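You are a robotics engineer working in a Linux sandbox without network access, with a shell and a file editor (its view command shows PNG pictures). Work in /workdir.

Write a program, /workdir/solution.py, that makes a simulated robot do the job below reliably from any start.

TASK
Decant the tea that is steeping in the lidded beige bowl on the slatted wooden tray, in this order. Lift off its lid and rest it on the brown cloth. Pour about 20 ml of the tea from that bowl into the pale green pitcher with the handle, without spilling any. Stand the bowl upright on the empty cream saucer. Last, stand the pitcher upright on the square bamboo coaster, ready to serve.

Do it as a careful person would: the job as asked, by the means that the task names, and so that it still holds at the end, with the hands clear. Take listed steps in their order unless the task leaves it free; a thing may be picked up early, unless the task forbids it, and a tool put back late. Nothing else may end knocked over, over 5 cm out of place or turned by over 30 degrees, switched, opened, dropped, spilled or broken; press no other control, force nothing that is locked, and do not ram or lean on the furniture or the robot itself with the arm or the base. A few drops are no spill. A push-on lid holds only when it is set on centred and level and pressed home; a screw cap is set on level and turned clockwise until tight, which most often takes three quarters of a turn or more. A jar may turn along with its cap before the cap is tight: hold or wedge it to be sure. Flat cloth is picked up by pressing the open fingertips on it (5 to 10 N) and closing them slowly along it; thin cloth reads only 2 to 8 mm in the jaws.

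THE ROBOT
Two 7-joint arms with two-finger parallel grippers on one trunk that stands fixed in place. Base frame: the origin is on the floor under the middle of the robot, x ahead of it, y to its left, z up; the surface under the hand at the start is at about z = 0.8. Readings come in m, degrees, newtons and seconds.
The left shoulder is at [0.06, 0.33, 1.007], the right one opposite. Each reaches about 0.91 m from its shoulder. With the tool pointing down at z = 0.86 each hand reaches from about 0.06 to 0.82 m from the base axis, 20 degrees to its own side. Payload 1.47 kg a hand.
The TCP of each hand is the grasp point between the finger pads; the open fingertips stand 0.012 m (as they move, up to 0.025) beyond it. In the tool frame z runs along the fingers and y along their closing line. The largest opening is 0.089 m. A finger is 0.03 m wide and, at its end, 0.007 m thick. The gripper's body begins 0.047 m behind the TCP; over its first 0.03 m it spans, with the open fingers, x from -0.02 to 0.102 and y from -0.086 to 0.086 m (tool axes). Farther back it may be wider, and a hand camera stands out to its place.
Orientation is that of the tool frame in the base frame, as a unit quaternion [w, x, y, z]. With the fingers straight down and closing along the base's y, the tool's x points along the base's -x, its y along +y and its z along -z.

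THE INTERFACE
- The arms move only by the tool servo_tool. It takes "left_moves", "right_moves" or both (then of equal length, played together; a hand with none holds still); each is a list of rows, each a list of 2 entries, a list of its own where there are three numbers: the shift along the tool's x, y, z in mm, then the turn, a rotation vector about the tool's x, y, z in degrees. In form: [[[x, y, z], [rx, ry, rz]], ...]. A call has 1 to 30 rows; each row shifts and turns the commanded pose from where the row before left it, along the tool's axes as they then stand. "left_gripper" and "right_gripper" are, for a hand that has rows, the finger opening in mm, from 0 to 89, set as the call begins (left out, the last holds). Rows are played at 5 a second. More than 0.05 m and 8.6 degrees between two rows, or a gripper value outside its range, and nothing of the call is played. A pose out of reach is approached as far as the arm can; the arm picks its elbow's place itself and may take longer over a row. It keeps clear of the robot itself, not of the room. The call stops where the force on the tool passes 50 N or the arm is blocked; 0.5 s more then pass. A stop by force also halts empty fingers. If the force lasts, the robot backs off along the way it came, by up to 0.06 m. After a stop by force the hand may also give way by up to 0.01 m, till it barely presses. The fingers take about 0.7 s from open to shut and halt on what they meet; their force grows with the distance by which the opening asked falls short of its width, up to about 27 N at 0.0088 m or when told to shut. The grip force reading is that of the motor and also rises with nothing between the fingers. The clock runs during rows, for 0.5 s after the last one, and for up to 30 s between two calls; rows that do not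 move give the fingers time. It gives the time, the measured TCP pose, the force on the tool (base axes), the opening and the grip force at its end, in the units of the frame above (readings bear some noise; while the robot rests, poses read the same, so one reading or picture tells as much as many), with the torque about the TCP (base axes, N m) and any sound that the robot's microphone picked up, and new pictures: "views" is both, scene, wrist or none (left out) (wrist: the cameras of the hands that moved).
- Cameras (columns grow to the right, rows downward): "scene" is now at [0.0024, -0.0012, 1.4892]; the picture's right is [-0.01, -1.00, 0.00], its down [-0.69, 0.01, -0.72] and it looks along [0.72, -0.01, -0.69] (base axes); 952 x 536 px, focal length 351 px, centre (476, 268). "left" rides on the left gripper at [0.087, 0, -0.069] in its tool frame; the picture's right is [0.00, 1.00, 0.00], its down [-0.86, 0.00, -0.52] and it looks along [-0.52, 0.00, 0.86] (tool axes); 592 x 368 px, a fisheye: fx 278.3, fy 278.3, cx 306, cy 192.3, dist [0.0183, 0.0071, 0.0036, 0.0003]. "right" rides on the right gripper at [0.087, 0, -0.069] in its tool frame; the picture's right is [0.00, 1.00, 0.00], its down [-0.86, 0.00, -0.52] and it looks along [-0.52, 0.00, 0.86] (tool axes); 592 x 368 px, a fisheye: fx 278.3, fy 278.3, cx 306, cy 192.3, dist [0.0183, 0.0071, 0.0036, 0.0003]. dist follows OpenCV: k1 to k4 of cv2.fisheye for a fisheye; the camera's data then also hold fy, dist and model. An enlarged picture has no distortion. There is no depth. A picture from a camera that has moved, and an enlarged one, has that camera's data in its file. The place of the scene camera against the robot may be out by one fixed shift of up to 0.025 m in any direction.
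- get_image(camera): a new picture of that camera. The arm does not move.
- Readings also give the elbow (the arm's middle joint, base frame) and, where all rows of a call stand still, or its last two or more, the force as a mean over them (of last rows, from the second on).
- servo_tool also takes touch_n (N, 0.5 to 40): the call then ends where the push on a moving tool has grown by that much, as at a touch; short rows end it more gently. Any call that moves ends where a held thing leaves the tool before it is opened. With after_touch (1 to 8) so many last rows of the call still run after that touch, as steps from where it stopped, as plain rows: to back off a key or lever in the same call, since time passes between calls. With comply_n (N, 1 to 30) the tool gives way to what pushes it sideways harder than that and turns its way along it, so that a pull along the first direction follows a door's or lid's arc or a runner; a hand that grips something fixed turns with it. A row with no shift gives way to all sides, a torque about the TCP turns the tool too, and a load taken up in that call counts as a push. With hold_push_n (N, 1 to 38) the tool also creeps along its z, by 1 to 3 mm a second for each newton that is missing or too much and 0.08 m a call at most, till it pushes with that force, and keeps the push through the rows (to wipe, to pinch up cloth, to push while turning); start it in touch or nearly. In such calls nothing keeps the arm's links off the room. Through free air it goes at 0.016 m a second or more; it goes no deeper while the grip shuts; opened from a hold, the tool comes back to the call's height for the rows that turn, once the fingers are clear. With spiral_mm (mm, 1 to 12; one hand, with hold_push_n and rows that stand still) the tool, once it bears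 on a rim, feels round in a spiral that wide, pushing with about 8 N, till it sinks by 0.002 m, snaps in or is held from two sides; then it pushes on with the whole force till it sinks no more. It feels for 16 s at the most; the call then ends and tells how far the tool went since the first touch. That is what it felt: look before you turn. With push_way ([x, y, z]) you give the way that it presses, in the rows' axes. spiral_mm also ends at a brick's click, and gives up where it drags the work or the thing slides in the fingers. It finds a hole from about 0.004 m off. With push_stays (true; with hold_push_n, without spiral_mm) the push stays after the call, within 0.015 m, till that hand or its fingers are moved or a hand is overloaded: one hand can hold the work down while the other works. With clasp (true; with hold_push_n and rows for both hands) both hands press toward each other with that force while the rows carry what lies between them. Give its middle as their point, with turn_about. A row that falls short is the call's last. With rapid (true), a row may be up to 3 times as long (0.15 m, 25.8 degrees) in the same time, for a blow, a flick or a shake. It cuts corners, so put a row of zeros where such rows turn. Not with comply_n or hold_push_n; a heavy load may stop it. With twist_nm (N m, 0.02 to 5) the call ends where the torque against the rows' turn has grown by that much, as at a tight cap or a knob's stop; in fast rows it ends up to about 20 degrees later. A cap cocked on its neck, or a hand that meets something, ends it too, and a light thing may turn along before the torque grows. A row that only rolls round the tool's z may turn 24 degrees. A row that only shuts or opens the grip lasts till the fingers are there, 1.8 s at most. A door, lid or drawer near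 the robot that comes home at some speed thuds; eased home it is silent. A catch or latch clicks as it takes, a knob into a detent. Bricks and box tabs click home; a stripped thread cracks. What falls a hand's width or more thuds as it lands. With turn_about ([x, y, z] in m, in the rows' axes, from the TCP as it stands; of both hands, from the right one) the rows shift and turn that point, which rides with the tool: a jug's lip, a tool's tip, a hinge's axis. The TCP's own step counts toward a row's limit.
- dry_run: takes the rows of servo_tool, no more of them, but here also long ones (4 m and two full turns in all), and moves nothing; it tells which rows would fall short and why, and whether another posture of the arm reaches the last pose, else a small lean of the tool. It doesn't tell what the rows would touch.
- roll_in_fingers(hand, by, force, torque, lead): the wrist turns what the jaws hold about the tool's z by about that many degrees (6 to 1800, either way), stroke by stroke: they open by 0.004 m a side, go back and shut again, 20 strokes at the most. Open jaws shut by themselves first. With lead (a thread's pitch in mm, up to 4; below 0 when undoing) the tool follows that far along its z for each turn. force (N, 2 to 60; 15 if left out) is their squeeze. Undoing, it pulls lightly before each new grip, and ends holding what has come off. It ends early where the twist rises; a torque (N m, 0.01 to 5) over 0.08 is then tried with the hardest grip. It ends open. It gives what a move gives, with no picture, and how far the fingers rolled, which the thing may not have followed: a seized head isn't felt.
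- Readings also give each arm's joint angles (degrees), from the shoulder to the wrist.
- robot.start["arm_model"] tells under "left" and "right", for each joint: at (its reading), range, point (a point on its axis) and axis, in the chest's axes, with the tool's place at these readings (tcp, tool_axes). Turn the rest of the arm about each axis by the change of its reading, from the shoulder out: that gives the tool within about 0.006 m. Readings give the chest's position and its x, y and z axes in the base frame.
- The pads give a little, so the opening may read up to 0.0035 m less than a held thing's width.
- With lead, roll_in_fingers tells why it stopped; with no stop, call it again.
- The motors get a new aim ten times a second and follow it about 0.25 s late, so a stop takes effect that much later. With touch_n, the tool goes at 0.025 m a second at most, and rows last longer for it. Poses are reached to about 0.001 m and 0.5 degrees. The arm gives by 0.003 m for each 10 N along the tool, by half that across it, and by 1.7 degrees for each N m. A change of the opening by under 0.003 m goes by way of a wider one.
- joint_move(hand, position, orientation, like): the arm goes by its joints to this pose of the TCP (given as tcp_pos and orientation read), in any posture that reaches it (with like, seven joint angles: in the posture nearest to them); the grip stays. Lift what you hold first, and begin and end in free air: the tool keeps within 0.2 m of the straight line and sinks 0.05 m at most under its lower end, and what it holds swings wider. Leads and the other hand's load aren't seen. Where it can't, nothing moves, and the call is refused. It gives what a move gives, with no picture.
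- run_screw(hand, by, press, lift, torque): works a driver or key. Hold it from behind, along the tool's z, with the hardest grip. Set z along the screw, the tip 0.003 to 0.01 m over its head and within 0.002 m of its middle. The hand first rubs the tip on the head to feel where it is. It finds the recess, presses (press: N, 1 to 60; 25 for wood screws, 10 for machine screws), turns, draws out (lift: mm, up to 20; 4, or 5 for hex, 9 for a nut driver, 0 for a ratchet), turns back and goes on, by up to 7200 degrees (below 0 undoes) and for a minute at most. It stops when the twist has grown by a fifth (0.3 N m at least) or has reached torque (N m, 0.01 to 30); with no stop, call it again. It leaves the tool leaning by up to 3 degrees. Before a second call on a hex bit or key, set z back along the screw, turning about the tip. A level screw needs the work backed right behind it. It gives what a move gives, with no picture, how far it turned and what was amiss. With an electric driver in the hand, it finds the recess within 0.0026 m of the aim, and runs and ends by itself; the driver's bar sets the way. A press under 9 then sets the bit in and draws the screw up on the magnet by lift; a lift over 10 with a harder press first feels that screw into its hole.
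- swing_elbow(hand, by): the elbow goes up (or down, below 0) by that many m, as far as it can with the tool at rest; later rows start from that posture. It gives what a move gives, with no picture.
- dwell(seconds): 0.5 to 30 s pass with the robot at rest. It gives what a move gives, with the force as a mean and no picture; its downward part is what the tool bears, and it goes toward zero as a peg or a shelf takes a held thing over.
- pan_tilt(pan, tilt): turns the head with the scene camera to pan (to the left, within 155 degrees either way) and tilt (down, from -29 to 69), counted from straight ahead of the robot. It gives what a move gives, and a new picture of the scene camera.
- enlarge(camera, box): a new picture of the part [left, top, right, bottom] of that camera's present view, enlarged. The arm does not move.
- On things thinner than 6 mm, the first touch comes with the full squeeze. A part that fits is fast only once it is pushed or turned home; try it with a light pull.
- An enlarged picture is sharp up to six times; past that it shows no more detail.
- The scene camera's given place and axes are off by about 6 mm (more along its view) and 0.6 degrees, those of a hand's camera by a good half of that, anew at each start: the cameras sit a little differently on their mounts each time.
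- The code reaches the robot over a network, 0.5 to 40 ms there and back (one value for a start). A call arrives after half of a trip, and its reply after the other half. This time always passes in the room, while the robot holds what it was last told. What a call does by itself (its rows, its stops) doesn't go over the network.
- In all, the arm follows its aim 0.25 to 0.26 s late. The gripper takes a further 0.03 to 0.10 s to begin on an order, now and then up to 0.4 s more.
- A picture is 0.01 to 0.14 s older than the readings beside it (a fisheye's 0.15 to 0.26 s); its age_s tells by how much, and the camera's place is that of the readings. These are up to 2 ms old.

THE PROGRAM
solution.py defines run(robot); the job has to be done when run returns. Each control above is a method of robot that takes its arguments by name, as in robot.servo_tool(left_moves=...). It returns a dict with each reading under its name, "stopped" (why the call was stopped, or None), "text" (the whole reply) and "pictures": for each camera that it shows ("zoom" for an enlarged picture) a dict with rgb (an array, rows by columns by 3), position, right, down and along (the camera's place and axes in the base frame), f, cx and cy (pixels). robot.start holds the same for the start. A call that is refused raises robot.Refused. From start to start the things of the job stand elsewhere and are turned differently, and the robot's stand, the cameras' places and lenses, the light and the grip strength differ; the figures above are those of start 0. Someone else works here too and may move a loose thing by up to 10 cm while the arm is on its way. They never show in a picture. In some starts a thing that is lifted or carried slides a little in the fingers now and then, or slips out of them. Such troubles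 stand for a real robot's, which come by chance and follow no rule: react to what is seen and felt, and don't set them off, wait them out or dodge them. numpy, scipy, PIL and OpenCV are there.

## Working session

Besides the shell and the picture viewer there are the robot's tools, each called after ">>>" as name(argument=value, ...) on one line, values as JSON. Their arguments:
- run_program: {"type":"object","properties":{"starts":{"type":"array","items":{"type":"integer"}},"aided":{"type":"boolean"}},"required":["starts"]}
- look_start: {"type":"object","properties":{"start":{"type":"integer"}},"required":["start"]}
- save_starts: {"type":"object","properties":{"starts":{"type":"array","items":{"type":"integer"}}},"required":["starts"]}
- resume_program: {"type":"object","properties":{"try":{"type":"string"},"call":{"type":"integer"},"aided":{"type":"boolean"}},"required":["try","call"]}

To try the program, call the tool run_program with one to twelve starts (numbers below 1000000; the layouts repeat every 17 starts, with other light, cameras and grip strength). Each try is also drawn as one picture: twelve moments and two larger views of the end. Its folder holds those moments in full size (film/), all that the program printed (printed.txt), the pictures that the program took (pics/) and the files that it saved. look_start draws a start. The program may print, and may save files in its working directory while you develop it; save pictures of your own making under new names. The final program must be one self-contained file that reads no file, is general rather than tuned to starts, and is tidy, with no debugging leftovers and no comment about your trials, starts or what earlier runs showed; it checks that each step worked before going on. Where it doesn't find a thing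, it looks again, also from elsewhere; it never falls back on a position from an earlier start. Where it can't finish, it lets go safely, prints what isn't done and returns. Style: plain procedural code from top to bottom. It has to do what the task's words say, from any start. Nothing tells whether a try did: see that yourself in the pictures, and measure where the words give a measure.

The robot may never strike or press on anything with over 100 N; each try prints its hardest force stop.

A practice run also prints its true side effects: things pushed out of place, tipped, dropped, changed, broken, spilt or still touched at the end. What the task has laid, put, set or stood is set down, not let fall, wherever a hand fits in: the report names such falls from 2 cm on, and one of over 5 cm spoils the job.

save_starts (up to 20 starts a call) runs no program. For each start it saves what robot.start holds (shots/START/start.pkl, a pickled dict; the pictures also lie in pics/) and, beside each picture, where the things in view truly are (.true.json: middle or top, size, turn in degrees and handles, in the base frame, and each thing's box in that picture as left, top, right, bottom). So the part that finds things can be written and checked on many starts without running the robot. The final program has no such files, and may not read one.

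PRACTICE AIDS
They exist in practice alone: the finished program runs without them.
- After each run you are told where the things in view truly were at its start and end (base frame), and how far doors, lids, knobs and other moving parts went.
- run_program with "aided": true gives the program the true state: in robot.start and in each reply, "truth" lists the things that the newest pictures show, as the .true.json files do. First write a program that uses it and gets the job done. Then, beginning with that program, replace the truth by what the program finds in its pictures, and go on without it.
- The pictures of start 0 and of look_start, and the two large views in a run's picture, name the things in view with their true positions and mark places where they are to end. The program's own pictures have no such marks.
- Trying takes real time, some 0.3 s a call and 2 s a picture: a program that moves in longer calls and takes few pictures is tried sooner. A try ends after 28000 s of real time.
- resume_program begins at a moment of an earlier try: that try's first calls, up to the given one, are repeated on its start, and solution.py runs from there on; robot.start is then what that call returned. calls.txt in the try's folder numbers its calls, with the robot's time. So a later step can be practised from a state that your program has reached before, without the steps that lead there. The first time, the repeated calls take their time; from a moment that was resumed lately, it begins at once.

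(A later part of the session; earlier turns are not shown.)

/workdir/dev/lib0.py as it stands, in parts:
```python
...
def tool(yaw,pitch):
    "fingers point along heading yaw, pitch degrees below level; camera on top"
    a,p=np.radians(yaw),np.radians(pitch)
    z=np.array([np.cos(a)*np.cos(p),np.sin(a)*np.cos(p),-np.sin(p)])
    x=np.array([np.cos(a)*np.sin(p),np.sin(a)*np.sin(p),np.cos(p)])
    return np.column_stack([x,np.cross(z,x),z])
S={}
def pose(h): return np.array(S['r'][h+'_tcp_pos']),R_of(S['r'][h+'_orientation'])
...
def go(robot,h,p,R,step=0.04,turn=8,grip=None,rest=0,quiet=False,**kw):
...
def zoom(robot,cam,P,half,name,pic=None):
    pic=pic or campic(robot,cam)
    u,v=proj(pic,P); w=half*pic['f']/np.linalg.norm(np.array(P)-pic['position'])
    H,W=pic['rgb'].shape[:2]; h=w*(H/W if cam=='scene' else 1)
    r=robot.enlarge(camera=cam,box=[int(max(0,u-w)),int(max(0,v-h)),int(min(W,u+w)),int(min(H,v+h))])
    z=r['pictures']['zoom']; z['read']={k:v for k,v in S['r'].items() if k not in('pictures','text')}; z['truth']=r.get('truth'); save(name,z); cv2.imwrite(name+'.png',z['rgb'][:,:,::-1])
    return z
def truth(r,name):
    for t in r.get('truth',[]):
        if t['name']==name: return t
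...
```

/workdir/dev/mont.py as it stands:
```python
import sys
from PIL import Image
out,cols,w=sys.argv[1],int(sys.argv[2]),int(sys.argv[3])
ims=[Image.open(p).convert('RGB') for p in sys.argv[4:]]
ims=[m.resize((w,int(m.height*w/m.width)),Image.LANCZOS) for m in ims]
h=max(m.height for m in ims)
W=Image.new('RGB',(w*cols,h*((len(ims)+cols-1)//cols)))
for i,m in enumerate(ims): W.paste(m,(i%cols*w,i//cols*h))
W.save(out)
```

>>> resume_program(try="004_start0", call=37, aided=true)

```text
start 0: the program ran to its end; ended at 73 s after 17 calls; force stops 0; side effects: tea tray is still touched; gaiwan is still touched; picture: runs/006_start0/film.png
truly, at the start (base frame, m): gaiwan lid middle [0.674, -0.177, 0.909], turned -90.0 degrees; tea cloth middle [0.563, 0.282, 0.803]; gaiwan bowl middle [0.674, -0.177, 0.878], turned -90.0 degrees; tea pitcher middle [0.37, -0.004, 0.837], turned 112.0 degrees; gaiwan saucer middle [0.756, -0.153, 0.857], turned -90.0 degrees; bamboo coaster middle [0.407, -0.232, 0.804], turned 33.0 degrees; tea cup middle [0.61, -0.005, 0.866], turned -90.0 degrees; third tassel lock tip middle [0.536, -0.176, 0.842], turned to 0.1 degrees (shut -80.0, open 80.0); second tassel lock tip middle [0.537, -0.169, 0.843], turned to 0.1 degrees (shut -80.0, open 80.0); fourth tassel lock tip middle [0.538, -0.184, 0.842], turned to 0.0 degrees (shut -80.0, open 80.0); fifth tassel lock tip middle [0.538, -0.191, 0.84], turned to 0.0 degrees (shut -80.0, open 80.0); first tassel lock tip middle [0.535, -0.161, 0.841], turned to 1.1 degrees (shut -80.0, open 80.0); fourth tassel lock middle [0.568, -0.187, 0.858], turned to -0.1 degrees (shut -80.0, open 80.0); third tassel lock middle [0.568, -0.182, 0.858], turned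 to -0.1 degrees (shut -80.0, open 80.0); fifth tassel lock middle [0.568, -0.191, 0.857], turned to -0.1 degrees (shut -80.0, open 80.0); second tassel lock middle [0.569, -0.178, 0.858], turned to -0.1 degrees (shut -80.0, open 80.0)
truly, at the end (base frame, m): gaiwan lid middle [0.563, 0.282, 0.816], turned -59.0 degrees; tea cloth middle [0.563, 0.282, 0.803]; gaiwan bowl middle [0.677, -0.157, 0.883], turned -90.0 degrees; tea pitcher middle [0.37, -0.004, 0.837], turned 112.0 degrees; gaiwan saucer middle [0.756, -0.138, 0.857], turned -91.0 degrees; bamboo coaster middle [0.407, -0.232, 0.804], turned 33.0 degrees; fifth charm coin middle [0.665, -0.202, 0.852], turned to -0.0 degrees (shut -25.0, open 25.0); sixth charm coin middle [0.679, -0.207, 0.851], turned to -0.0 degrees (shut -25.0, open 25.0); fourth charm coin middle [0.651, -0.198, 0.852], turned to 0.0 degrees (shut -25.0, open 25.0); coin charm middle [0.638, -0.191, 0.853], turned -90.0 degrees; charm knot middle [0.705, -0.221, 0.852], turned to -0.0 degrees (shut -70.0, open 70.0); second charm coin middle [0.625, -0.186, 0.852], turned to -0.0 degrees (shut -25.0, open 25.0); first charm coin middle [0.613, -0.179, 0.852], turned to -0.0 degrees (shut -25.0, open 25.0); tassel middle [0.594, -0.173, 0.858], turned to 0.9 degrees (shut -70.0, open 70.0); tea cup middle [0.635, -0.093, 0.866], turned -89.0 degrees; fifth tassel lock middle [0.568, -0.175, 0.857], turned to -1.3 degrees (shut -80.0, open 80.0)
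truly, parts that move: third tassel lock tip turns from -80 (shut) to 80 (open) degrees: 0.1 at the start, 0.1 to 0.1 on the way, 0.1 at the end; second tassel lock tip turns from -80 (shut) to 80 (open) degrees: 0.1 at the start, 0.1 to 0.1 on the way, 0.1 at the end; fourth tassel lock tip turns from -80 (shut) to 80 (open) degrees: 0 at the start, 0 to 0 on the way, 0 at the end; fifth tassel lock tip turns from -80 (shut) to 80 (open) degrees: 0 at the start, 0 to 0 on the way, 0 at the end; first tassel lock tip turns from -80 (shut) to 80 (open) degrees: 1.1 at the start, 1.1 to 1.1 on the way, 1.1 at the end; fourth tassel lock turns from -80 (shut) to 80 (open) degrees: -0.1 at the start, -0.2 to -0.1 on the way, -0.2 at the end; third tassel lock turns from -80 (shut) to 80 (open) degrees: -0.1 at the start, -0.1 to -0.1 on the way, -0.1 at the end; fifth tassel lock turns from -80 (shut) to 80 (open) degrees: -0.1 at the start, -1.3 to -0.1 on the way, -1.3 at the end
0.3 -1.1 -0.2] 0.14  [0.2, -1.0, -0.22] 0.0889 0.0
     gaiwan bowl [0.674, -0.177, 0.878] -90.0 0
     gaiwan saucer [0.756, -0.153, 0.857] -90.0 0
r [ 0.6717 -0.2028  0.8837] err [ 0.1 -3.8 -0.2] 0.35  [-1.27, -4.86, -0.18] 0.0889 0.2
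     gaiwan bowl [0.674, -0.177, 0.878] -90.0 0
     gaiwan saucer [0.756, -0.153, 0.857] -90.0 0
r [ 0.6721 -0.1988  0.8833] err [ 0.1 -7.1 -0.6] 0.84  [-2.6, -8.4, 0.99] 0.0889 0.0
     gaiwan bowl [0.674, -0.177, 0.878] -90.0 0
     gaiwan saucer [0.756, -0.153, 0.857] -90.0 0
r [ 0.6724 -0.1948  0.8829] err [ 1.  -7.3  1. ] 0.8  [-0.77, -8.07, 1.86] 0.0889 0.0
     gaiwan bowl [0.675, -0.173, 0.878] -90.0 0
     gaiwan saucer [0.756, -0.149, 0.857] -90.0 0
r [ 0.6728 -0.1909  0.8825] err [ 0.9 -8.8  1. ] 1.3  [-1.45, -9.92, 3.39] 0.0889 0.2
     gaiwan bowl [0.675, -0.172, 0.878] -90.0 0
     gaiwan saucer [0.756, -0.148, 0.857] -90.0 0
r [ 0.6731 -0.1869  0.882 ] err [ 1.4 -9.6  1.8] 1.38  [-1.12, -10.44, 3.42] 0.0889 0.1
     gaiwan bowl [0.675, -0.169, 0.878] -90.0 0
     gaiwan saucer [0.756, -0.145, 0.857] -90.0 0
r [ 0.6735 -0.1829  0.8816] err [  1.4 -10.6   2.3] 1.4  [-1.97, -11.22, 4.67] 0.0889 0.0
     gaiwan bowl [0.675, -0.167, 0.878] -90.0 0
     gaiwan saucer [0.757, -0.143, 0.857] -91.0 0
hold {'right_tcp_pos': [0.6749, -0.1935, 0.8838], 'right_orientation': [-0.444, 0.555, 0.506, 0.489], 'right_force': [-2.5, -12.0, 4.4], 'right_mean force': [-2.23, -11.29, 4.52], 'right_ft_torque': [-0.7, 0.16, 0.12], 'right_width': 0.0889, 'right_gripper_force': 0.0}
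r [ 0.6735 -0.1829  0.8816] err [  1.6 -10.5   2. ] 1.56  [-2.92, -11.57, 4.64] 0.085 0.0
     gaiwan bowl [0.675, -0.167, 0.878] -90.0 0
r [ 0.6735 -0.1829  0.8816] err [ 1.3 -9.   2.5] 1.33  [-1.73, -10.43, 3.93] 0.0808 0.1
     gaiwan bowl [0.675, -0.165, 0.878] -90.0 0
r [ 0.6735 -0.1829  0.8816] err [ 1.7 -9.   2.5] 1.29  [-1.44, -10.16, 4.58] 0.0766 0.6
     gaiwan bowl [0.677, -0.164, 0.878] -91.0 1
r [ 0.6735 -0.1829  0.8816] err [ 1.5 -8.7  2.5] 1.3  [0.09, -10.01, 4.27] 0.0724 1.1
     gaiwan bowl [0.678, -0.161, 0.879] -87.0 4
r [ 0.6735 -0.1829  0.8816] err [ 1.6 -8.7  2.3] 1.38  [-1.06, -9.46, 4.31] 0.0676 7.0
     gaiwan bowl [0.678, -0.158, 0.881] -86.0 9
stopped stopped in row 5 (right hand): the held thing left the tool; the commanded pose is now the measured one
r [ 0.6735 -0.1829  0.9016] err [  0.   -6.7 -11.8] 0.5 [-1.3, 48.8, -11.9, 87.5, 88.8, 94.5, -136.4] [0.4, -1.4, 0.9] 0.0645 0.3
     gaiwan bowl [0.677, -0.157, 0.883] -90.0 22
```

```bash
cd /workdir; d=$(ls -d runs/* | tail -1); echo $d; head -24 $d/printed.txt|cut -c1-200;  python3 dev/mont.py dev/m.png 2 700 $(ls $d/pics/*right.png)
```

```text
runs/006_start0
r [ 0.6674 -0.2523  0.8889] err [-0.8  0.1  0.3] 0.25 [-5.9, 51.0, -15.1, 84.8, 86.6, 101.3, -136.9] [0.18, 0.11, 0.24] 0.0889 0.0
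r [ 0.6709 -0.2127  0.8848] err [-0.4 -0.   0.9] 0.22 [-3.0, 50.1, -13.1, 86.6, 88.2, 97.4, -137.1] [-0.09, 0.21, 0.05] 0.0889 0.1
r [ 0.6714 -0.2067  0.8841] err [ 0.3 -1.1 -0.2] 0.14  [0.2, -1.0, -0.22] 0.0889 0.0
     gaiwan bowl [0.674, -0.177, 0.878] -90.0 0
     gaiwan saucer [0.756, -0.153, 0.857] -90.0 0
r [ 0.6717 -0.2028  0.8837] err [ 0.1 -3.8 -0.2] 0.35  [-1.27, -4.86, -0.18] 0.0889 0.2
     gaiwan bowl [0.674, -0.177, 0.878] -90.0 0
     gaiwan saucer [0.756, -0.153, 0.857] -90.0 0
r [ 0.6721 -0.1988  0.8833] err [ 0.1 -7.1 -0.6] 0.84  [-2.6, -8.4, 0.99] 0.0889 0.0
     gaiwan bowl [0.674, -0.177, 0.878] -90.0 0
     gaiwan saucer [0.756, -0.153, 0.857] -90.0 0
r [ 0.6724 -0.1948  0.8829] err [ 1.  -7.3  1. ] 0.8  [-0.77, -8.07, 1.86] 0.0889 0.0
     gaiwan bowl [0.675, -0.173, 0.878] -90.0 0
     gaiwan saucer [0.756, -0.149, 0.857] -90.0 0
r [ 0.6728 -0.1909  0.8825] err [ 0.9 -8.8  1. ] 1.3  [-1.45, -9.92, 3.39] 0.0889 0.2
     gaiwan bowl [0.675, -0.172, 0.878] -90.0 0
     gaiwan saucer [0.756, -0.148, 0.857] -90.0 0
r [ 0.6731 -0.1869  0.882 ] err [ 1.4 -9.6  1.8] 1.38  [-1.12, -10.44, 3.42] 0.0889 0.1
     gaiwan bowl [0.675, -0.169, 0.878] -90.0 0
     gaiwan saucer [0.756, -0.145, 0.857] -90.0 0
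r [ 0.6735 -0.1829  0.8816] err [  1.4 -10.6   2.3] 1.4  [-1.97, -11.22, 4.67] 0.0889 0.0
     gaiwan bowl [0.675, -0.167, 0.878] -90.0 0
     gaiwan saucer [0.757, -0.143, 0.857] -91.0 0
hold {'right_tcp_pos': [0.6749, -0.1935, 0.8838], 'right_orientation': [-0.444, 0.555, 0.506, 0.489], 'right_force': [-2.5, -12.0, 4.4], 'right_mean force': [-2.23, -11.29, 4.52], 'right_ft_torque': [
```

View /workdir/dev/m.png

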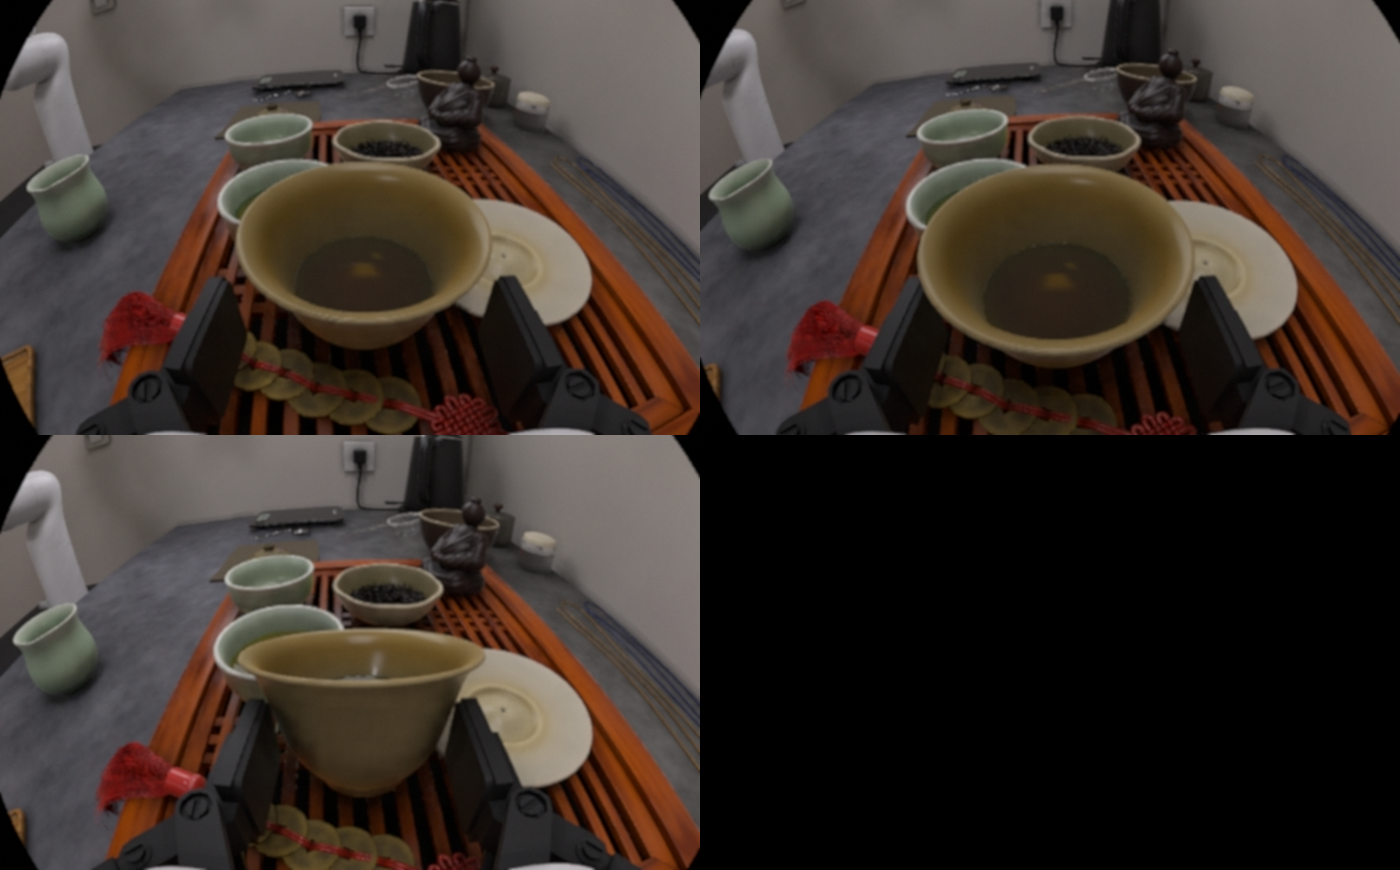

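```bash
cd /workdir; cat dev/lib0.py > solution.py; cat >> solution.py <<'E'
def run(robot):
    S['r']=robot.start
    S['r']=robot.dwell(seconds=0.5)
    R=tool(90,10)
    go(robot,'right',[0.59,-0.30,0.95],R,grip=0)
    for p,y in ((10,-0.25),(10,-0.22),(10,-0.19),(10,-0.165),(20,-0.165),(20,-0.20),(45,-0.285)):
        R=tool(90,p)
        go(robot,'right',[0.59,y,0.905],R,quiet=True,step=0.02)
        r=go(robot,'right',[0.59,y,0.86],R,step=0.003,touch_n=3,quiet=True)
        print(p,y,r['right_tcp_pos'],r['right_force'],r['right_ft_torque'])
        if (p,y)==(10,-0.19):
            go(robot,'left',[0.40,0.1,1.1],tool(-60,60),quiet=True)
            go(robot,'left',[0.40,-0.10,0.93],tool(-50,15),quiet=True,rest=2)
            zoom(robot,'left',[0.59,-0.28,0.88],0.13,'body')
            go(robot,'left',[0.40,0.15,1.1],tool(-60,60),quiet=True)
        go(robot,'right',[0.59,y,0.91],R,quiet=True)
E
```

```text
(no output)
```

>>> resume_program(try="004_start0", call=37, aided=true)

```text
start 0: the program ran to its end; ended at 88 s after 28 calls; force stops 0; side effects: none; picture: runs/007_start0/film.png
truly, at the start (base frame, m): gaiwan lid middle [0.674, -0.177, 0.909], turned -90.0 degrees; tea cloth middle [0.563, 0.282, 0.803]; gaiwan bowl middle [0.674, -0.177, 0.878], turned -90.0 degrees; tea pitcher middle [0.37, -0.004, 0.837], turned 112.0 degrees; gaiwan saucer middle [0.756, -0.153, 0.857], turned -90.0 degrees; bamboo coaster middle [0.407, -0.232, 0.804], turned 33.0 degrees; tea cup middle [0.61, -0.005, 0.866], turned -90.0 degrees; third tassel lock tip middle [0.536, -0.176, 0.842], turned to 0.1 degrees (shut -80.0, open 80.0); second tassel lock tip middle [0.537, -0.169, 0.843], turned to 0.1 degrees (shut -80.0,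 open 80.0); fourth tassel lock tip middle [0.538, -0.184, 0.842], turned to 0.0 degrees (shut -80.0, open 80.0); fifth tassel lock tip middle [0.538, -0.191, 0.84], turned to 0.0 degrees (shut -80.0, open 80.0); first tassel lock tip middle [0.535, -0.161, 0.841], turned to 1.1 degrees (shut -80.0, open 80.0); fourth tassel lock middle [0.568, -0.187, 0.858], turned to -0.1 degrees (shut -80.0, open 80.0); third tassel lock middle [0.568, -0.182, 0.858], turned to -0.1 degrees (shut -80.0, open 80.0); fifth tassel lock middle [0.568, -0.191, 0.857], turned to -0.1 degrees (shut -80.0, open 80.0); second tassel lock middle [0.569, -0.178, 0.858], turned to -0.1 degrees (shut -80.0, open 80.0)
truly, at the end (base frame, m): gaiwan lid middle [0.563, 0.282, 0.816], turned -59.0 degrees; tea cloth middle [0.563, 0.282, 0.803]; gaiwan bowl middle [0.676, -0.175, 0.878], turned -91.0 degrees; tea pitcher middle [0.37, -0.004, 0.837], turned 112.0 degrees; gaiwan saucer middle [0.756, -0.153, 0.857], turned -90.0 degrees; bamboo coaster middle [0.407, -0.232, 0.804], turned 33.0 degrees; second charm coin middle [0.626, -0.202, 0.852], turned to -0.0 degrees (shut -25.0, open 25.0); tassel middle [0.595, -0.19, 0.858], turned to -0.4 degrees (shut -70.0, open 70.0); coin charm middle [0.64, -0.207, 0.853], turned -90.0 degrees; first charm coin middle [0.614, -0.195, 0.852], turned to -0.0 degrees (shut -25.0, open 25.0); fifth tassel lock middle [0.569, -0.192, 0.857], turned to 0.4 degrees (shut -80.0, open 80.0); fourth charm coin middle [0.652, -0.214, 0.852], turned to 0.0 degrees (shut -25.0, open 25.0); fourth tassel lock middle [0.569, -0.187, 0.858], turned to 0.4 degrees (shut -80.0, open 80.0); fifth charm coin middle [0.666, -0.218, 0.852], turned to -0.0 degrees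 (shut -25.0, open 25.0); third tassel lock middle [0.569, -0.182, 0.858], turned to 0.4 degrees (shut -80.0, open 80.0); second tassel lock middle [0.57, -0.178, 0.858], turned to 0.4 degrees (shut -80.0, open 80.0)
truly, parts that move: third tassel lock tip turns from -80 (shut) to 80 (open) degrees: 0.1 at the start, 0.1 to 0.1 on the way, 0.1 at the end; second tassel lock tip turns from -80 (shut) to 80 (open) degrees: 0.1 at the start, 0.1 to 0.7 on the way, 0.7 at the end; fourth tassel lock tip turns from -80 (shut) to 80 (open) degrees: 0 at the start, -0.2 to 0.7 on the way, 0.7 at the end; fifth tassel lock tip turns from -80 (shut) to 80 (open) degrees: 0 at the start, 0 to 0 on the way, 0 at the end; first tassel lock tip turns from -80 (shut) to 80 (open) degrees: 1.1 at the start, 1.1 to 1.1 on the way, 1.1 at the end; fourth tassel lock turns from -80 (shut) to 80 (open) degrees: -0.1 at the start, -15.9 to 0.5 on the way, 0.4 at the end; third tassel lock turns from -80 (shut) to 80 (open) degrees: -0.1 at the start, -15 to 0.5 on the way, 0.4 at the end; fifth tassel lock turns from -80 (shut) to 80 (open) degrees: -0.1 at the start, -9.9 to 0.5 on the way, 0.4 at the end
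pped in row 6 (right hand): the force on the tool changed by as much as was asked; the commanded pose now lies on the row's line, as far along as the tool got
r [ 0.59 -0.19  0.86] err [-0.2  0.3 33.8] 0.25  [0.4, 0.5, 0.8] 0.0 22.1
10 -0.19 [0.5898, -0.1897, 0.8938] [0.4, 0.5, 0.8] [-0.1, -0.04, -0.07]
l [0.4 0.1 1.1] err [-0.7 -0.2 -1.4] 0.57  [0.4, -0.8, 0.8] 0.0888 0.0
l [ 0.4  -0.1   0.93] err [-0.5  0.  -0.4] 0.06  [0.13, -0.08, 0.45] 0.0888 0.0
l [0.4  0.15 1.1 ] err [ 0.6 -1.  -1. ] 0.21  [0.4, 0.6, -0.5] 0.0888 0.0
r [ 0.59 -0.19  0.91] err [-0.4 -0.7  0.2] 0.2  [-0.1, -0.1, -1.1] 0.0 21.4
r [ 0.59  -0.165  0.905] err [-0.6  0.2  0.3] 0.35  [0.3, -0.2, 0.2] 0.0 21.7
stopped stopped in row 2 (right hand): the force on the tool changed by as much as was asked; the commanded pose now lies on the row's line, as far along as the tool got
r [ 0.59  -0.165  0.86 ] err [-0.6  0.1 44.8] 0.19  [0.4, -0.6, 0.7] 0.0 21.6
10 -0.165 [0.5894, -0.1649, 0.9048] [0.4, -0.6, 0.7] [-0.02, 0.01, 0.01]
r [ 0.59  -0.165  0.91 ] err [0.5 0.1 0. ] 0.39  [0.0, 0.3, 0.3] 0.0 21.8
r [ 0.59  -0.165  0.905] err [ 0.4 -0.5 -0.1] 0.6  [0.1, -0.6, -0.2] 0.0 21.6
stopped stopped in row 5 (right hand): the force on the tool changed by as much as was asked; the commanded pose now lies on the row's line, as far along as the tool got
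r [ 0.59  -0.165  0.86 ] err [ 0.3 -1.  38.7] 0.54  [-0.1, 0.5, 0.4] 0.0 21.8
20 -0.165 [0.5903, -0.166, 0.8987] [-0.1, 0.5, 0.4] [0.0, -0.04, -0.03]
r [ 0.59  -0.165  0.91 ] err [ 0.3  0.3 -0.2] 0.29  [0.2, 0.4, -0.4] 0.0 22.1
r [ 0.59  -0.2    0.905] err [-0.1  0.8  0. ] 0.37  [0.6, 0.6, -0.1] 0.0 21.7
stopped stopped in row 10 (right hand): the force on the tool changed by as much as was asked; the commanded pose now lies on the row's line, as far along as the tool got
r [ 0.59 -0.2   0.86] err [ 0.2  1.  24.7] 0.37  [-0.1, 0.7, 1.9] 0.0 22.4
20 -0.2 [0.5902, -0.199, 0.8847] [-0.1, 0.7, 1.9] [-0.04, 0.02, 0.0]
r [ 0.59 -0.2   0.91] err [-0.6  0.2 -0.3] 0.47  [-0.3, 0.3, 0.0] 0.0 22.0
r [ 0.59  -0.285  0.905] err [-0.3 -0.1  0.1] 0.21  [0.5, 0.5, -0.5] 0.0 21.8
stopped stopped in row 10 (right hand): the force on the tool changed by as much as was asked; the commanded pose now lies on the row's line, as far along as the tool got
r [ 0.59  -0.285  0.86 ] err [ 0.2  0.1 21.7] 0.22  [-0.2, 0.1, 0.6] 0.0 21.0
45 -0.285 [0.5902, -0.2849, 0.8817] [-0.2, 0.1, 0.6] [0.02, 0.0, -0.03]
r [ 0.59  -0.285  0.91 ] err [ 0.4 -0.6 -1.3] 0.21  [-0.3, 0.1, 0.3] 0.0 22.4
```

```bash
cd /workdir; d=$(ls -d runs/* | tail -1); echo $d; grep -E '^[0-9]' $d/printed.txt|cut -c1-200;  python3 dev/mont.py dev/m.png 1 800 $d/body.png
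```

```text
runs/007_start0
10 -0.25 [0.5901, -0.2497, 0.8689] [0.3, 0.2, 0.6] [-0.02, 0.01, 0.04]
10 -0.22 [0.5903, -0.22, 0.8688] [0.2, -0.2, 0.4] [0.01, -0.02, 0.01]
10 -0.19 [0.5898, -0.1897, 0.8938] [0.4, 0.5, 0.8] [-0.1, -0.04, -0.07]
10 -0.165 [0.5894, -0.1649, 0.9048] [0.4, -0.6, 0.7] [-0.02, 0.01, 0.01]
20 -0.165 [0.5903, -0.166, 0.8987] [-0.1, 0.5, 0.4] [0.0, -0.04, -0.03]
20 -0.2 [0.5902, -0.199, 0.8847] [-0.1, 0.7, 1.9] [-0.04, 0.02, 0.0]
45 -0.285 [0.5902, -0.2849, 0.8817] [-0.2, 0.1, 0.6] [0.02, 0.0, -0.03]
```

View /workdir/dev/m.png

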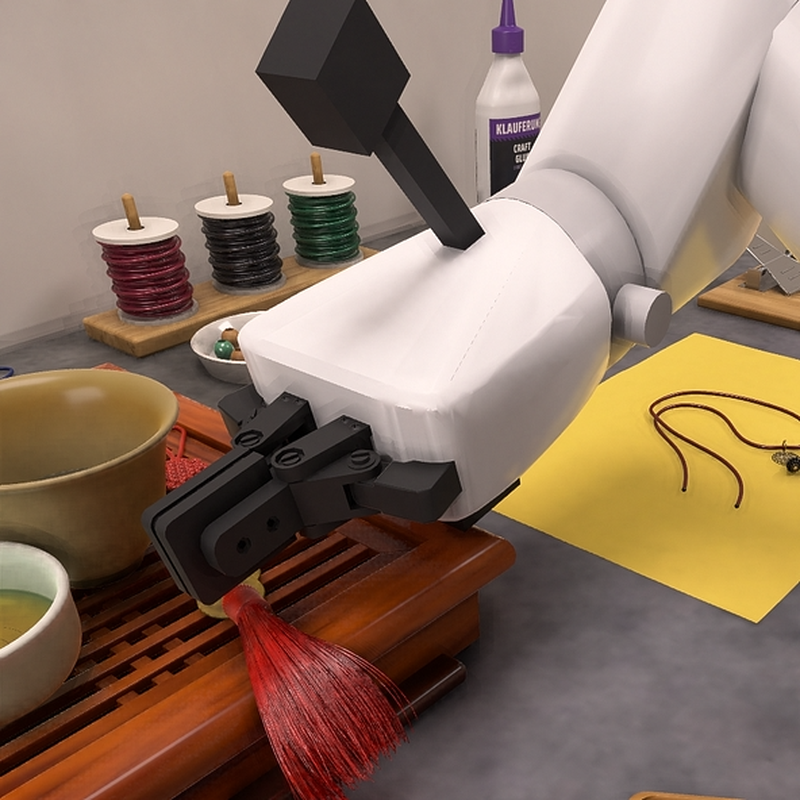

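```bash
cd /workdir; cat >> dev/lib0.py <<'E'
def rel(r,name,h='right'):
    t=truth(r,name)
    if t:
        p,R=pose(h); print('     in tool',np.round(R.T@(np.array(t['centre'])-p)*1000,1),'tilt',t['tilt'],'yaw',t['yaw'],t['centre'])
E
cat dev/lib0.py > solution.py; cat >> solution.py <<'E'
def run(robot):
    S['r']=robot.start
    S['r']=robot.dwell(seconds=0.5)
    R=tool(88,20)
    G=np.array([0.674,-0.177,0.8835])-0.014*tool(88,0)[:,2]
    go(robot,'right',G-0.07*R[:,2],R,rest=1)
    r=go(robot,'right',G,R,step=0.005,rest=3,touch_n=3,views='wrist'); rel(r,'gaiwan bowl')
    if r['stopped']: return
    for w in (81,77,73,68):
        r=go(robot,'right',G,R,grip=w,rest=2,quiet=True); rel(r,'gaiwan bowl')
    r=go(robot,'right',G+[0,0,0.02],R,step=0.004,rest=3,views='wrist'); rel(r,'gaiwan bowl')
    if r['stopped']: return
    r=go(robot,'right',G+[0,0,0.08],R,step=0.01,rest=25,views='wrist'); rel(r,'gaiwan bowl')
    G=np.array([0.45,-0.15,0.98])
    r=go(robot,'right',G,R,step=0.015); rel(r,'gaiwan bowl')
    for p in (40,55,65,70):
        R=tool(88,p)
        r=go(robot,'right',G,R,turn=3,rest=8); rel(r,'gaiwan bowl')
        zoom(robot,'right',G+0.02*R[:,2],0.065,'tilt%d'%p)
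E
```

```text
(no output)
```

>>> resume_program(try="004_start0", call=37, aided=true)

```text
start 0: the program ran to its end; ended at 85 s after 23 calls; force stops 0; side effects: gaiwan tipped; spilled 22 ml or g; spilled 22 ml, and the words allow no drop; gaiwan is still touched; something was spilt; picture: runs/008_start0/film.png
truly, at the start (base frame, m): gaiwan lid middle [0.674, -0.177, 0.909], turned -90.0 degrees; tea cloth middle [0.563, 0.282, 0.803]; gaiwan bowl middle [0.674, -0.177, 0.878], turned -90.0 degrees; tea pitcher middle [0.37, -0.004, 0.837], turned 112.0 degrees; gaiwan saucer middle [0.756, -0.153, 0.857], turned -90.0 degrees; bamboo coaster middle [0.407, -0.232, 0.804], turned 33.0 degrees; tea cup middle [0.61, -0.005, 0.866], turned -90.0 degrees; third tassel lock tip middle [0.536, -0.176, 0.842], turned to 0.1 degrees (shut -80.0, open 80.0); second tassel lock tip middle [0.537, -0.169, 0.843], turned to 0.1 degrees (shut -80.0, open 80.0); fourth tassel lock tip middle [0.538, -0.184, 0.842], turned to 0.0 degrees (shut -80.0, open 80.0); fifth tassel lock tip middle [0.538, -0.191, 0.84], turned to 0.0 degrees (shut -80.0, open 80.0); first tassel lock tip middle [0.535, -0.161, 0.841], turned to 1.1 degrees (shut -80.0, open 80.0); fourth tassel lock middle [0.568, -0.187, 0.858], turned to -0.1 degrees (shut -80.0, open 80.0); third tassel lock middle [0.568, -0.182, 0.858], turned to -0.1 degrees (shut -80.0, open 80.0); fifth tassel lock middle [0.568, -0.191, 0.857], turned to -0.1 degrees (shut -80.0, open 80.0); second tassel lock middle [0.569, -0.178, 0.858], turned to -0.1 degrees (shut -80.0, open 80.0)
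truly, at the end (base frame, m): gaiwan lid middle [0.563, 0.282, 0.816], turned -59.0 degrees; tea cloth middle [0.563, 0.282, 0.803]; gaiwan bowl middle [0.45, -0.143, 0.966], turned -88.0 degrees; tea pitcher middle [0.37, -0.004, 0.837], turned 112.0 degrees; gaiwan saucer middle [0.756, -0.153, 0.857], turned -91.0 degrees; bamboo coaster middle [0.407, -0.232, 0.804], turned 33.0 degrees; second tassel lock middle [0.569, -0.178, 0.858], turned to -0.3 degrees (shut -80.0, open 80.0); third tassel lock middle [0.568, -0.182, 0.858], turned to -0.3 degrees (shut -80.0, open 80.0); first tassel lock middle [0.569, -0.173, 0.857], turned to -0.2 degrees (shut -80.0, open 80.0); fourth tassel lock middle [0.568, -0.187, 0.858], turned to -0.3 degrees (shut -80.0, open 80.0); fifth tassel lock middle [0.568, -0.191, 0.857], turned to -0.2 degrees (shut -80.0, open 80.0); tassel middle [0.595, -0.189, 0.858], turned to 0.1 degrees (shut -70.0, open 70.0); first charm coin middle [0.613, -0.195, 0.852], turned to -0.0 degrees (shut -25.0, open 25.0); tea cup middle [0.635, -0.112, 0.866], turned -90.0 degrees; second charm coin middle [0.625, -0.202, 0.852], turned to -0.0 degrees (shut -25.0, open 25.0); coin charm middle [0.639, -0.207, 0.853], turned -90.0 degrees
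truly, parts that move: third tassel lock tip turns from -80 (shut) to 80 (open) degrees: 0.1 at the start, 0.1 to 0.2 on the way, 0.2 at the end; second tassel lock tip turns from -80 (shut) to 80 (open) degrees: 0.1 at the start, 0.1 to 0.2 on the way, 0.2 at the end; fourth tassel lock tip turns from -80 (shut) to 80 (open) degrees: 0 at the start, 0 to 0 on the way, -0 at the end; fifth tassel lock tip turns from -80 (shut) to 80 (open) degrees: 0 at the start, 0 to 0 on the way, -0 at the end; first tassel lock tip turns from -80 (shut) to 80 (open) degrees: 1.1 at the start, 1.1 to 1.3 on the way, 1.3 at the end; fourth tassel lock turns from -80 (shut) to 80 (open) degrees: -0.1 at the start, -0.3 to -0.1 on the way, -0.3 at the end; third tassel lock turns from -80 (shut) to 80 (open) degrees: -0.1 at the start, -0.3 to -0.1 on the way, -0.3 at the end; fifth tassel lock turns from -80 (shut) to 80 (open) degrees: -0.1 at the start, -0.2 to -0.1 on the way, -0.2 at the end
r [ 0.6712 -0.2567  0.9074] err [-0.7  0.1 -0. ] 0.12 [-1.3, 45.7, -19.4, 82.4, 77.2, 95.8, -131.0] [0.0, -0.4, 0.6] 0.0889 0.0
r [ 0.6735 -0.191   0.8835] err [ 0.1  1.  -0.3] 0.19 [3.7, 45.7, -16.1, 85.9, 80.0, 88.4, -131.9] [-0.08, -0.11, 0.14] 0.0889 0.1
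     in tool [-0.4 -0.1 14. ] tilt 0 yaw -90.0 [0.674, -0.177, 0.878]
r [ 0.6735 -0.191   0.8835] err [ 0.1  1.  -0.3] 0.19  [0.18, 0.1, 0.03] 0.0809 0.1
     in tool [-0.4 -0.1 14. ] tilt 0 yaw -90.0 [0.674, -0.177, 0.878]
r [ 0.6735 -0.191   0.8835] err [ 0.1  0.9 -0.3] 0.19  [-0.17, -0.03, 0.04] 0.0777 2.3
     in tool [ 0.9 -0.1 14.7] tilt 1 yaw -89.0 [0.674, -0.176, 0.879]
r [ 0.6735 -0.191   0.8835] err [ 0.2  0.8 -0.4] 0.21  [0.08, -0.35, -0.09] 0.0764 9.5
     in tool [ 1.   0.8 14.8] tilt 3 yaw -90.0 [0.675, -0.176, 0.879]
r [ 0.6735 -0.191   0.8835] err [ 0.3  0.9 -0.3] 0.23  [0.32, 0.12, 0.13] 0.0764 25.3
     in tool [ 0.9  0.7 14.7] tilt 3 yaw -90.0 [0.675, -0.176, 0.879]
r [ 0.6735 -0.191   0.9035] err [-0.4  0.9 -0.4] 0.24 [3.8, 43.4, -16.2, 86.4, 79.4, 88.6, -130.3] [-0.21, 0.17, -1.06] 0.0764 25.0
     in tool [ 1.   0.4 14.7] tilt 4 yaw -90.0 [0.674, -0.176, 0.899]
r [ 0.6735 -0.191   0.9635] err [-0.   0.7 -0.4] 0.24 [4.9, 38.2, -18.1, 86.0, 78.6, 90.9, -125.0] [-0.11, -0.15, -1.56] 0.0764 25.6
     in tool [ 1.  -0.1 14.8] tilt 4 yaw -90.0 [0.674, -0.176, 0.959]
r [ 0.45 -0.15  0.98] err [-0.7  1.9  0.1] 0.33 [11.8, -4.3, -16.7, 139.4, 72.9, 76.8, -133.9] [-0.4, 0.1, -1.2] 0.0764 25.2
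     in tool [ 1.   0.1 14.7] tilt 4 yaw -90.0 [0.45, -0.134, 0.976]
r [ 0.45 -0.15  0.98] err [-0.5  0.8 -0.3] 0.22 [13.6, -11.7, -9.9, 137.9, 56.4, 62.4, -116.0] [-0.02, -0.22, -1.38] 0.0764 25.4
     in tool [ 1.2  0.  14.9] tilt 24 yaw -89.0 [0.45, -0.137, 0.971]
r [ 0.45 -0.15  0.98] err [-0.3  2.  -0.2] 0.36 [13.8, -13.7, -3.4, 135.4, 40.6, 57.0, -100.0] [0.08, 0.1, -1.33] 0.0764 25.0
     in tool [ 0.7  0.9 14.9] tilt 39 yaw -89.0 [0.451, -0.139, 0.968]
r [ 0.45 -0.15  0.98] err [-0.5  1.6 -0.1] 0.32 [13.3, -13.5, 1.0, 133.0, 29.2, 56.5, -89.3] [0.21, -0.03, -1.23] 0.0764 24.8
     in tool [ 1.3  0.2 14.8] tilt 49 yaw -88.0 [0.45, -0.141, 0.967]
r [ 0.45 -0.15  0.98] err [-0.4  1.2 -0.1] 0.11 [13.0, -12.8, 3.1, 131.2, 23.4, 57.5, -83.9] [-0.08, 0.15, -1.46] 0.0764 25.4
     in tool [ 0.7  0.2 15. ] tilt 54 yaw -88.0 [0.45, -0.143, 0.966]
```

```bash
cd /workdir; d=$(ls -d runs/* | tail -1); echo $d; head -12 $d/printed.txt|cut -c1-200;  python3 dev/mont.py dev/m.png 3 592 $(ls $d/pics/*right.png | head -2) $d/tilt*png
```

```text
runs/008_start0
r [ 0.6712 -0.2567  0.9074] err [-0.7  0.1 -0. ] 0.12 [-1.3, 45.7, -19.4, 82.4, 77.2, 95.8, -131.0] [0.0, -0.4, 0.6] 0.0889 0.0
r [ 0.6735 -0.191   0.8835] err [ 0.1  1.  -0.3] 0.19 [3.7, 45.7, -16.1, 85.9, 80.0, 88.4, -131.9] [-0.08, -0.11, 0.14] 0.0889 0.1
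     in tool [-0.4 -0.1 14. ] tilt 0 yaw -90.0 [0.674, -0.177, 0.878]
r [ 0.6735 -0.191   0.8835] err [ 0.1  1.  -0.3] 0.19  [0.18, 0.1, 0.03] 0.0809 0.1
     in tool [-0.4 -0.1 14. ] tilt 0 yaw -90.0 [0.674, -0.177, 0.878]
r [ 0.6735 -0.191   0.8835] err [ 0.1  0.9 -0.3] 0.19  [-0.17, -0.03, 0.04] 0.0777 2.3
     in tool [ 0.9 -0.1 14.7] tilt 1 yaw -89.0 [0.674, -0.176, 0.879]
r [ 0.6735 -0.191   0.8835] err [ 0.2  0.8 -0.4] 0.21  [0.08, -0.35, -0.09] 0.0764 9.5
     in tool [ 1.   0.8 14.8] tilt 3 yaw -90.0 [0.675, -0.176, 0.879]
r [ 0.6735 -0.191   0.8835] err [ 0.3  0.9 -0.3] 0.23  [0.32, 0.12, 0.13] 0.0764 25.3
     in tool [ 0.9  0.7 14.7] tilt 3 yaw -90.0 [0.675, -0.176, 0.879]
r [ 0.6735 -0.191   0.9035] err [-0.4  0.9 -0.4] 0.24 [3.8, 43.4, -16.2, 86.4, 79.4, 88.6, -130.3] [-0.21, 0.17, -1.06] 0.0764 25.0
```

View /workdir/dev/m.png

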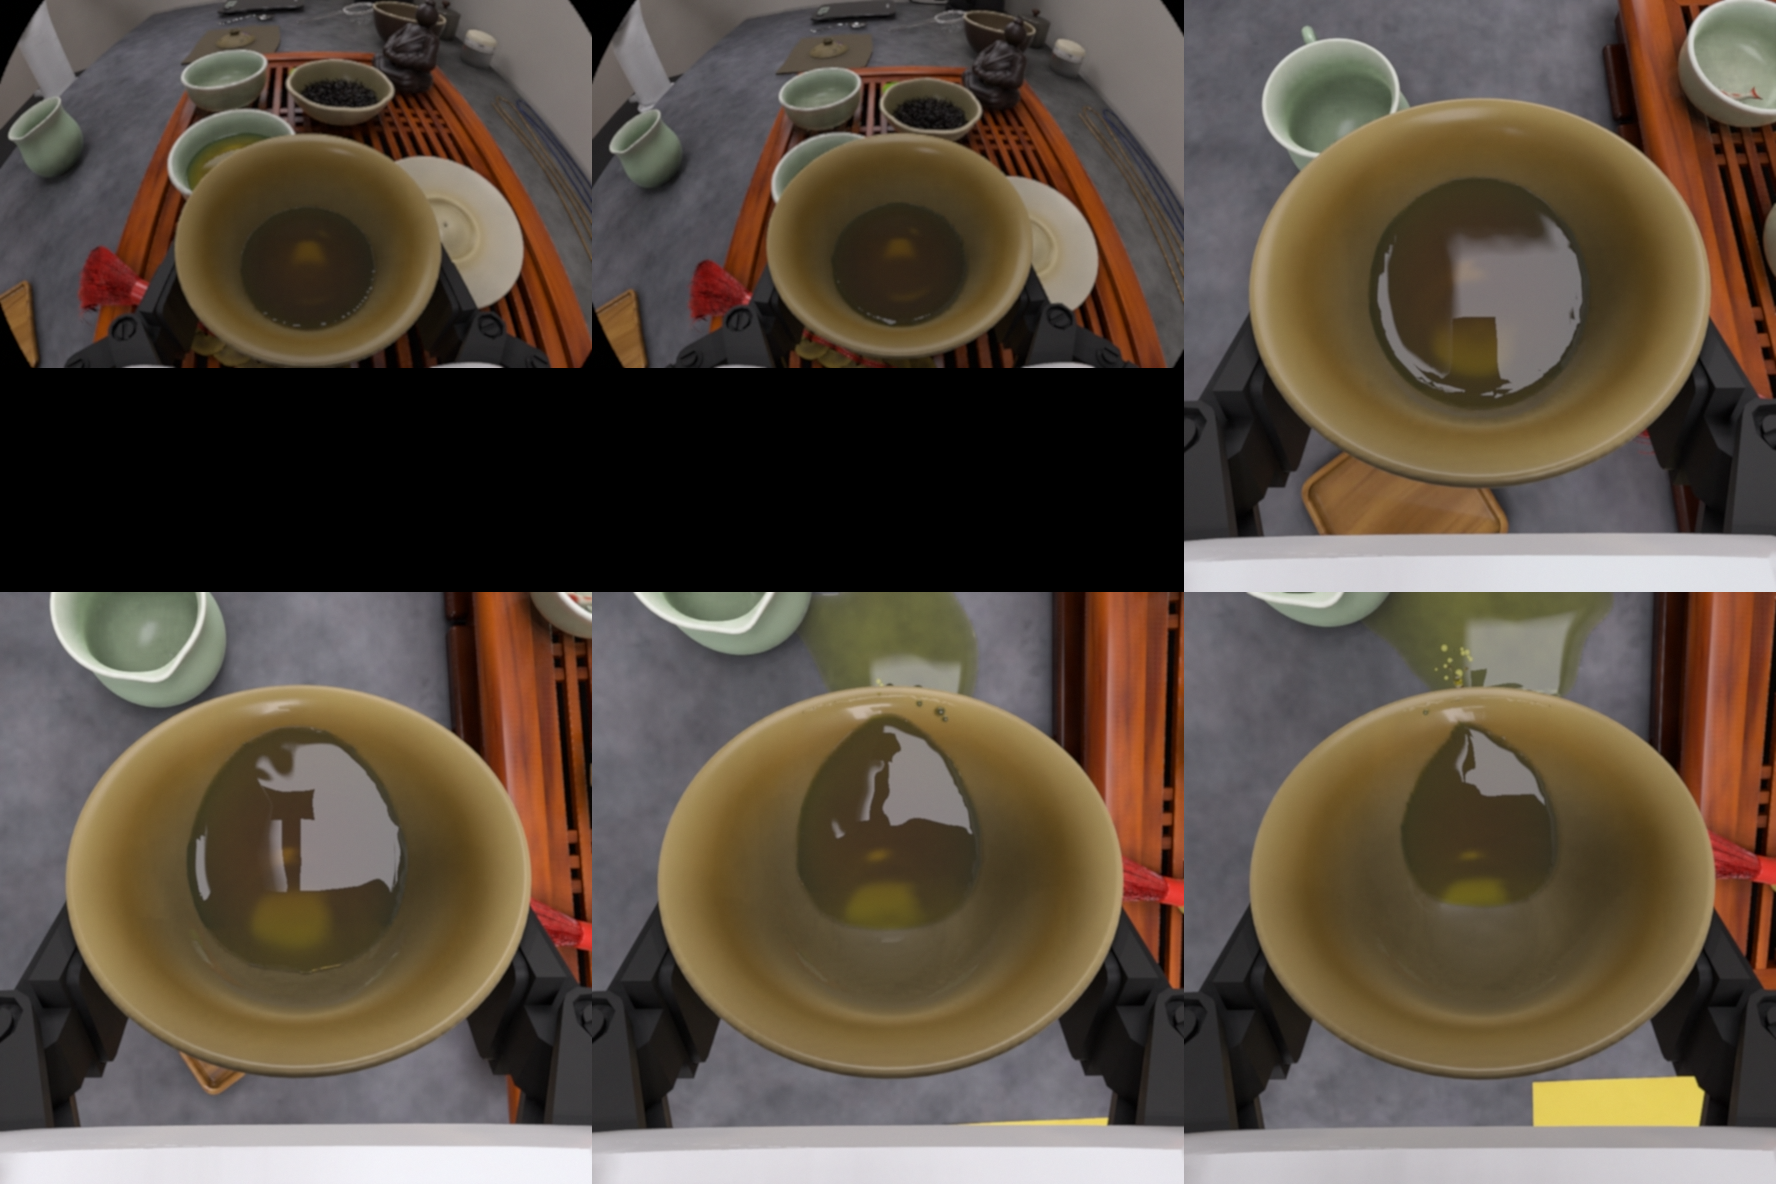

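```bash
cd /workdir; cat > dev/vol.py <<'E'
import numpy as np
outer=np.array([(46,55.3),(43.5,53),(41.3,50.5),(39.5,47.5),(38,44),(36.8,40),(35.6,35),(34.5,30),(33.2,25),(31.3,20),(28.3,15),(24,10),(18,6)])
for name,inner in [('a',[(0,6),(12,6.5),(17,8),(22,11),(26,15),(29,20),(30.1,23.3),(32.1,30),(33.2,35),(34.4,40),(35.6,44),(37,48),(39,51.5),(41.5,54.5),(44.5,56.3)]),
                   ('b',[(0,4),(12,4.5),(17,6.5),(22,10),(26,14.5),(29,20),(30.1,23.3),(32.1,30),(33.2,35),(34.4,40),(35.6,44),(37,48),(39,51.5),(41.5,54.5),(44.5,56.3)])]:
    inner=np.array(inner)
    h=np.arange(inner[0,1],56.3,0.05); r=np.interp(h,inner[:,1],inner[:,0])
    print(name,'V0',[round(np.sum(np.pi*r[h<H]**2)*.05/1000,1) for H in (22,23.3,24)])
    for lip in (0,0.5,1,2,3):
      out=[]
      for th in (35,39,42,45,49,52,54,57,60,65):
        t=np.radians(th)
        low=-r*np.sin(t)+h*np.cos(t)
        i=np.argmin(low[h<45]) 
        # sill: highest point of the lower wall between the pool and the lip
        k=h>30; lvl=low[k].max()+lip
        x0=np.clip((h*np.cos(t)-lvl)/np.sin(t)/np.maximum(r,1e-6),-1,1)
        A=r**2*(np.arccos(x0)-x0*np.sqrt(1-x0**2))
        out.append((th,round(A.sum()*.05/1000,1)))
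      print(lip,' '.join('%d:%.1f'%o for o in out))
E
python3 dev/vol.py
```

```text
a V0 [np.float64(29.3), np.float64(33.0), np.float64(35.0)]
0 35:46.6 39:36.7 42:29.9 45:23.8 49:16.8 52:12.6 54:10.3 57:7.3 60:4.8 65:2.2
0.5 35:48.5 39:38.4 42:31.5 45:25.3 49:18.1 52:13.8 54:11.4 57:8.3 60:5.6 65:2.8
1 35:50.4 39:40.2 42:33.2 45:26.8 49:19.4 52:15.0 54:12.6 57:9.3 60:6.5 65:3.5
2 35:54.3 39:43.9 42:36.7 45:30.1 49:22.3 52:17.6 54:15.0 57:11.5 60:8.5 65:5.1
3 35:58.3 39:47.7 42:40.3 45:33.5 49:25.3 52:20.4 54:17.6 57:13.9 60:10.6 65:6.9
b V0 [np.float64(32.3), np.float64(36.0), np.float64(38.0)]
0 35:49.5 39:39.3 42:32.3 45:25.8 49:18.3 52:13.8 54:11.3 57:8.0 60:5.3 65:2.4
0.5 35:51.4 39:41.1 42:33.9 45:27.3 49:19.6 52:15.0 54:12.4 57:9.0 60:6.1 65:3.0
1 35:53.3 39:42.9 42:35.7 45:28.9 49:21.1 52:16.3 54:13.6 57:10.1 60:7.0 65:3.7
2 35:57.3 39:46.7 42:39.2 45:32.3 49:24.0 52:19.0 54:16.2 57:12.4 60:9.1 65:5.4
3 35:61.3 39:50.5 42:42.9 45:35.8 49:27.2 52:21.9 54:18.9 57:14.9 60:11.3 65:7.3
```

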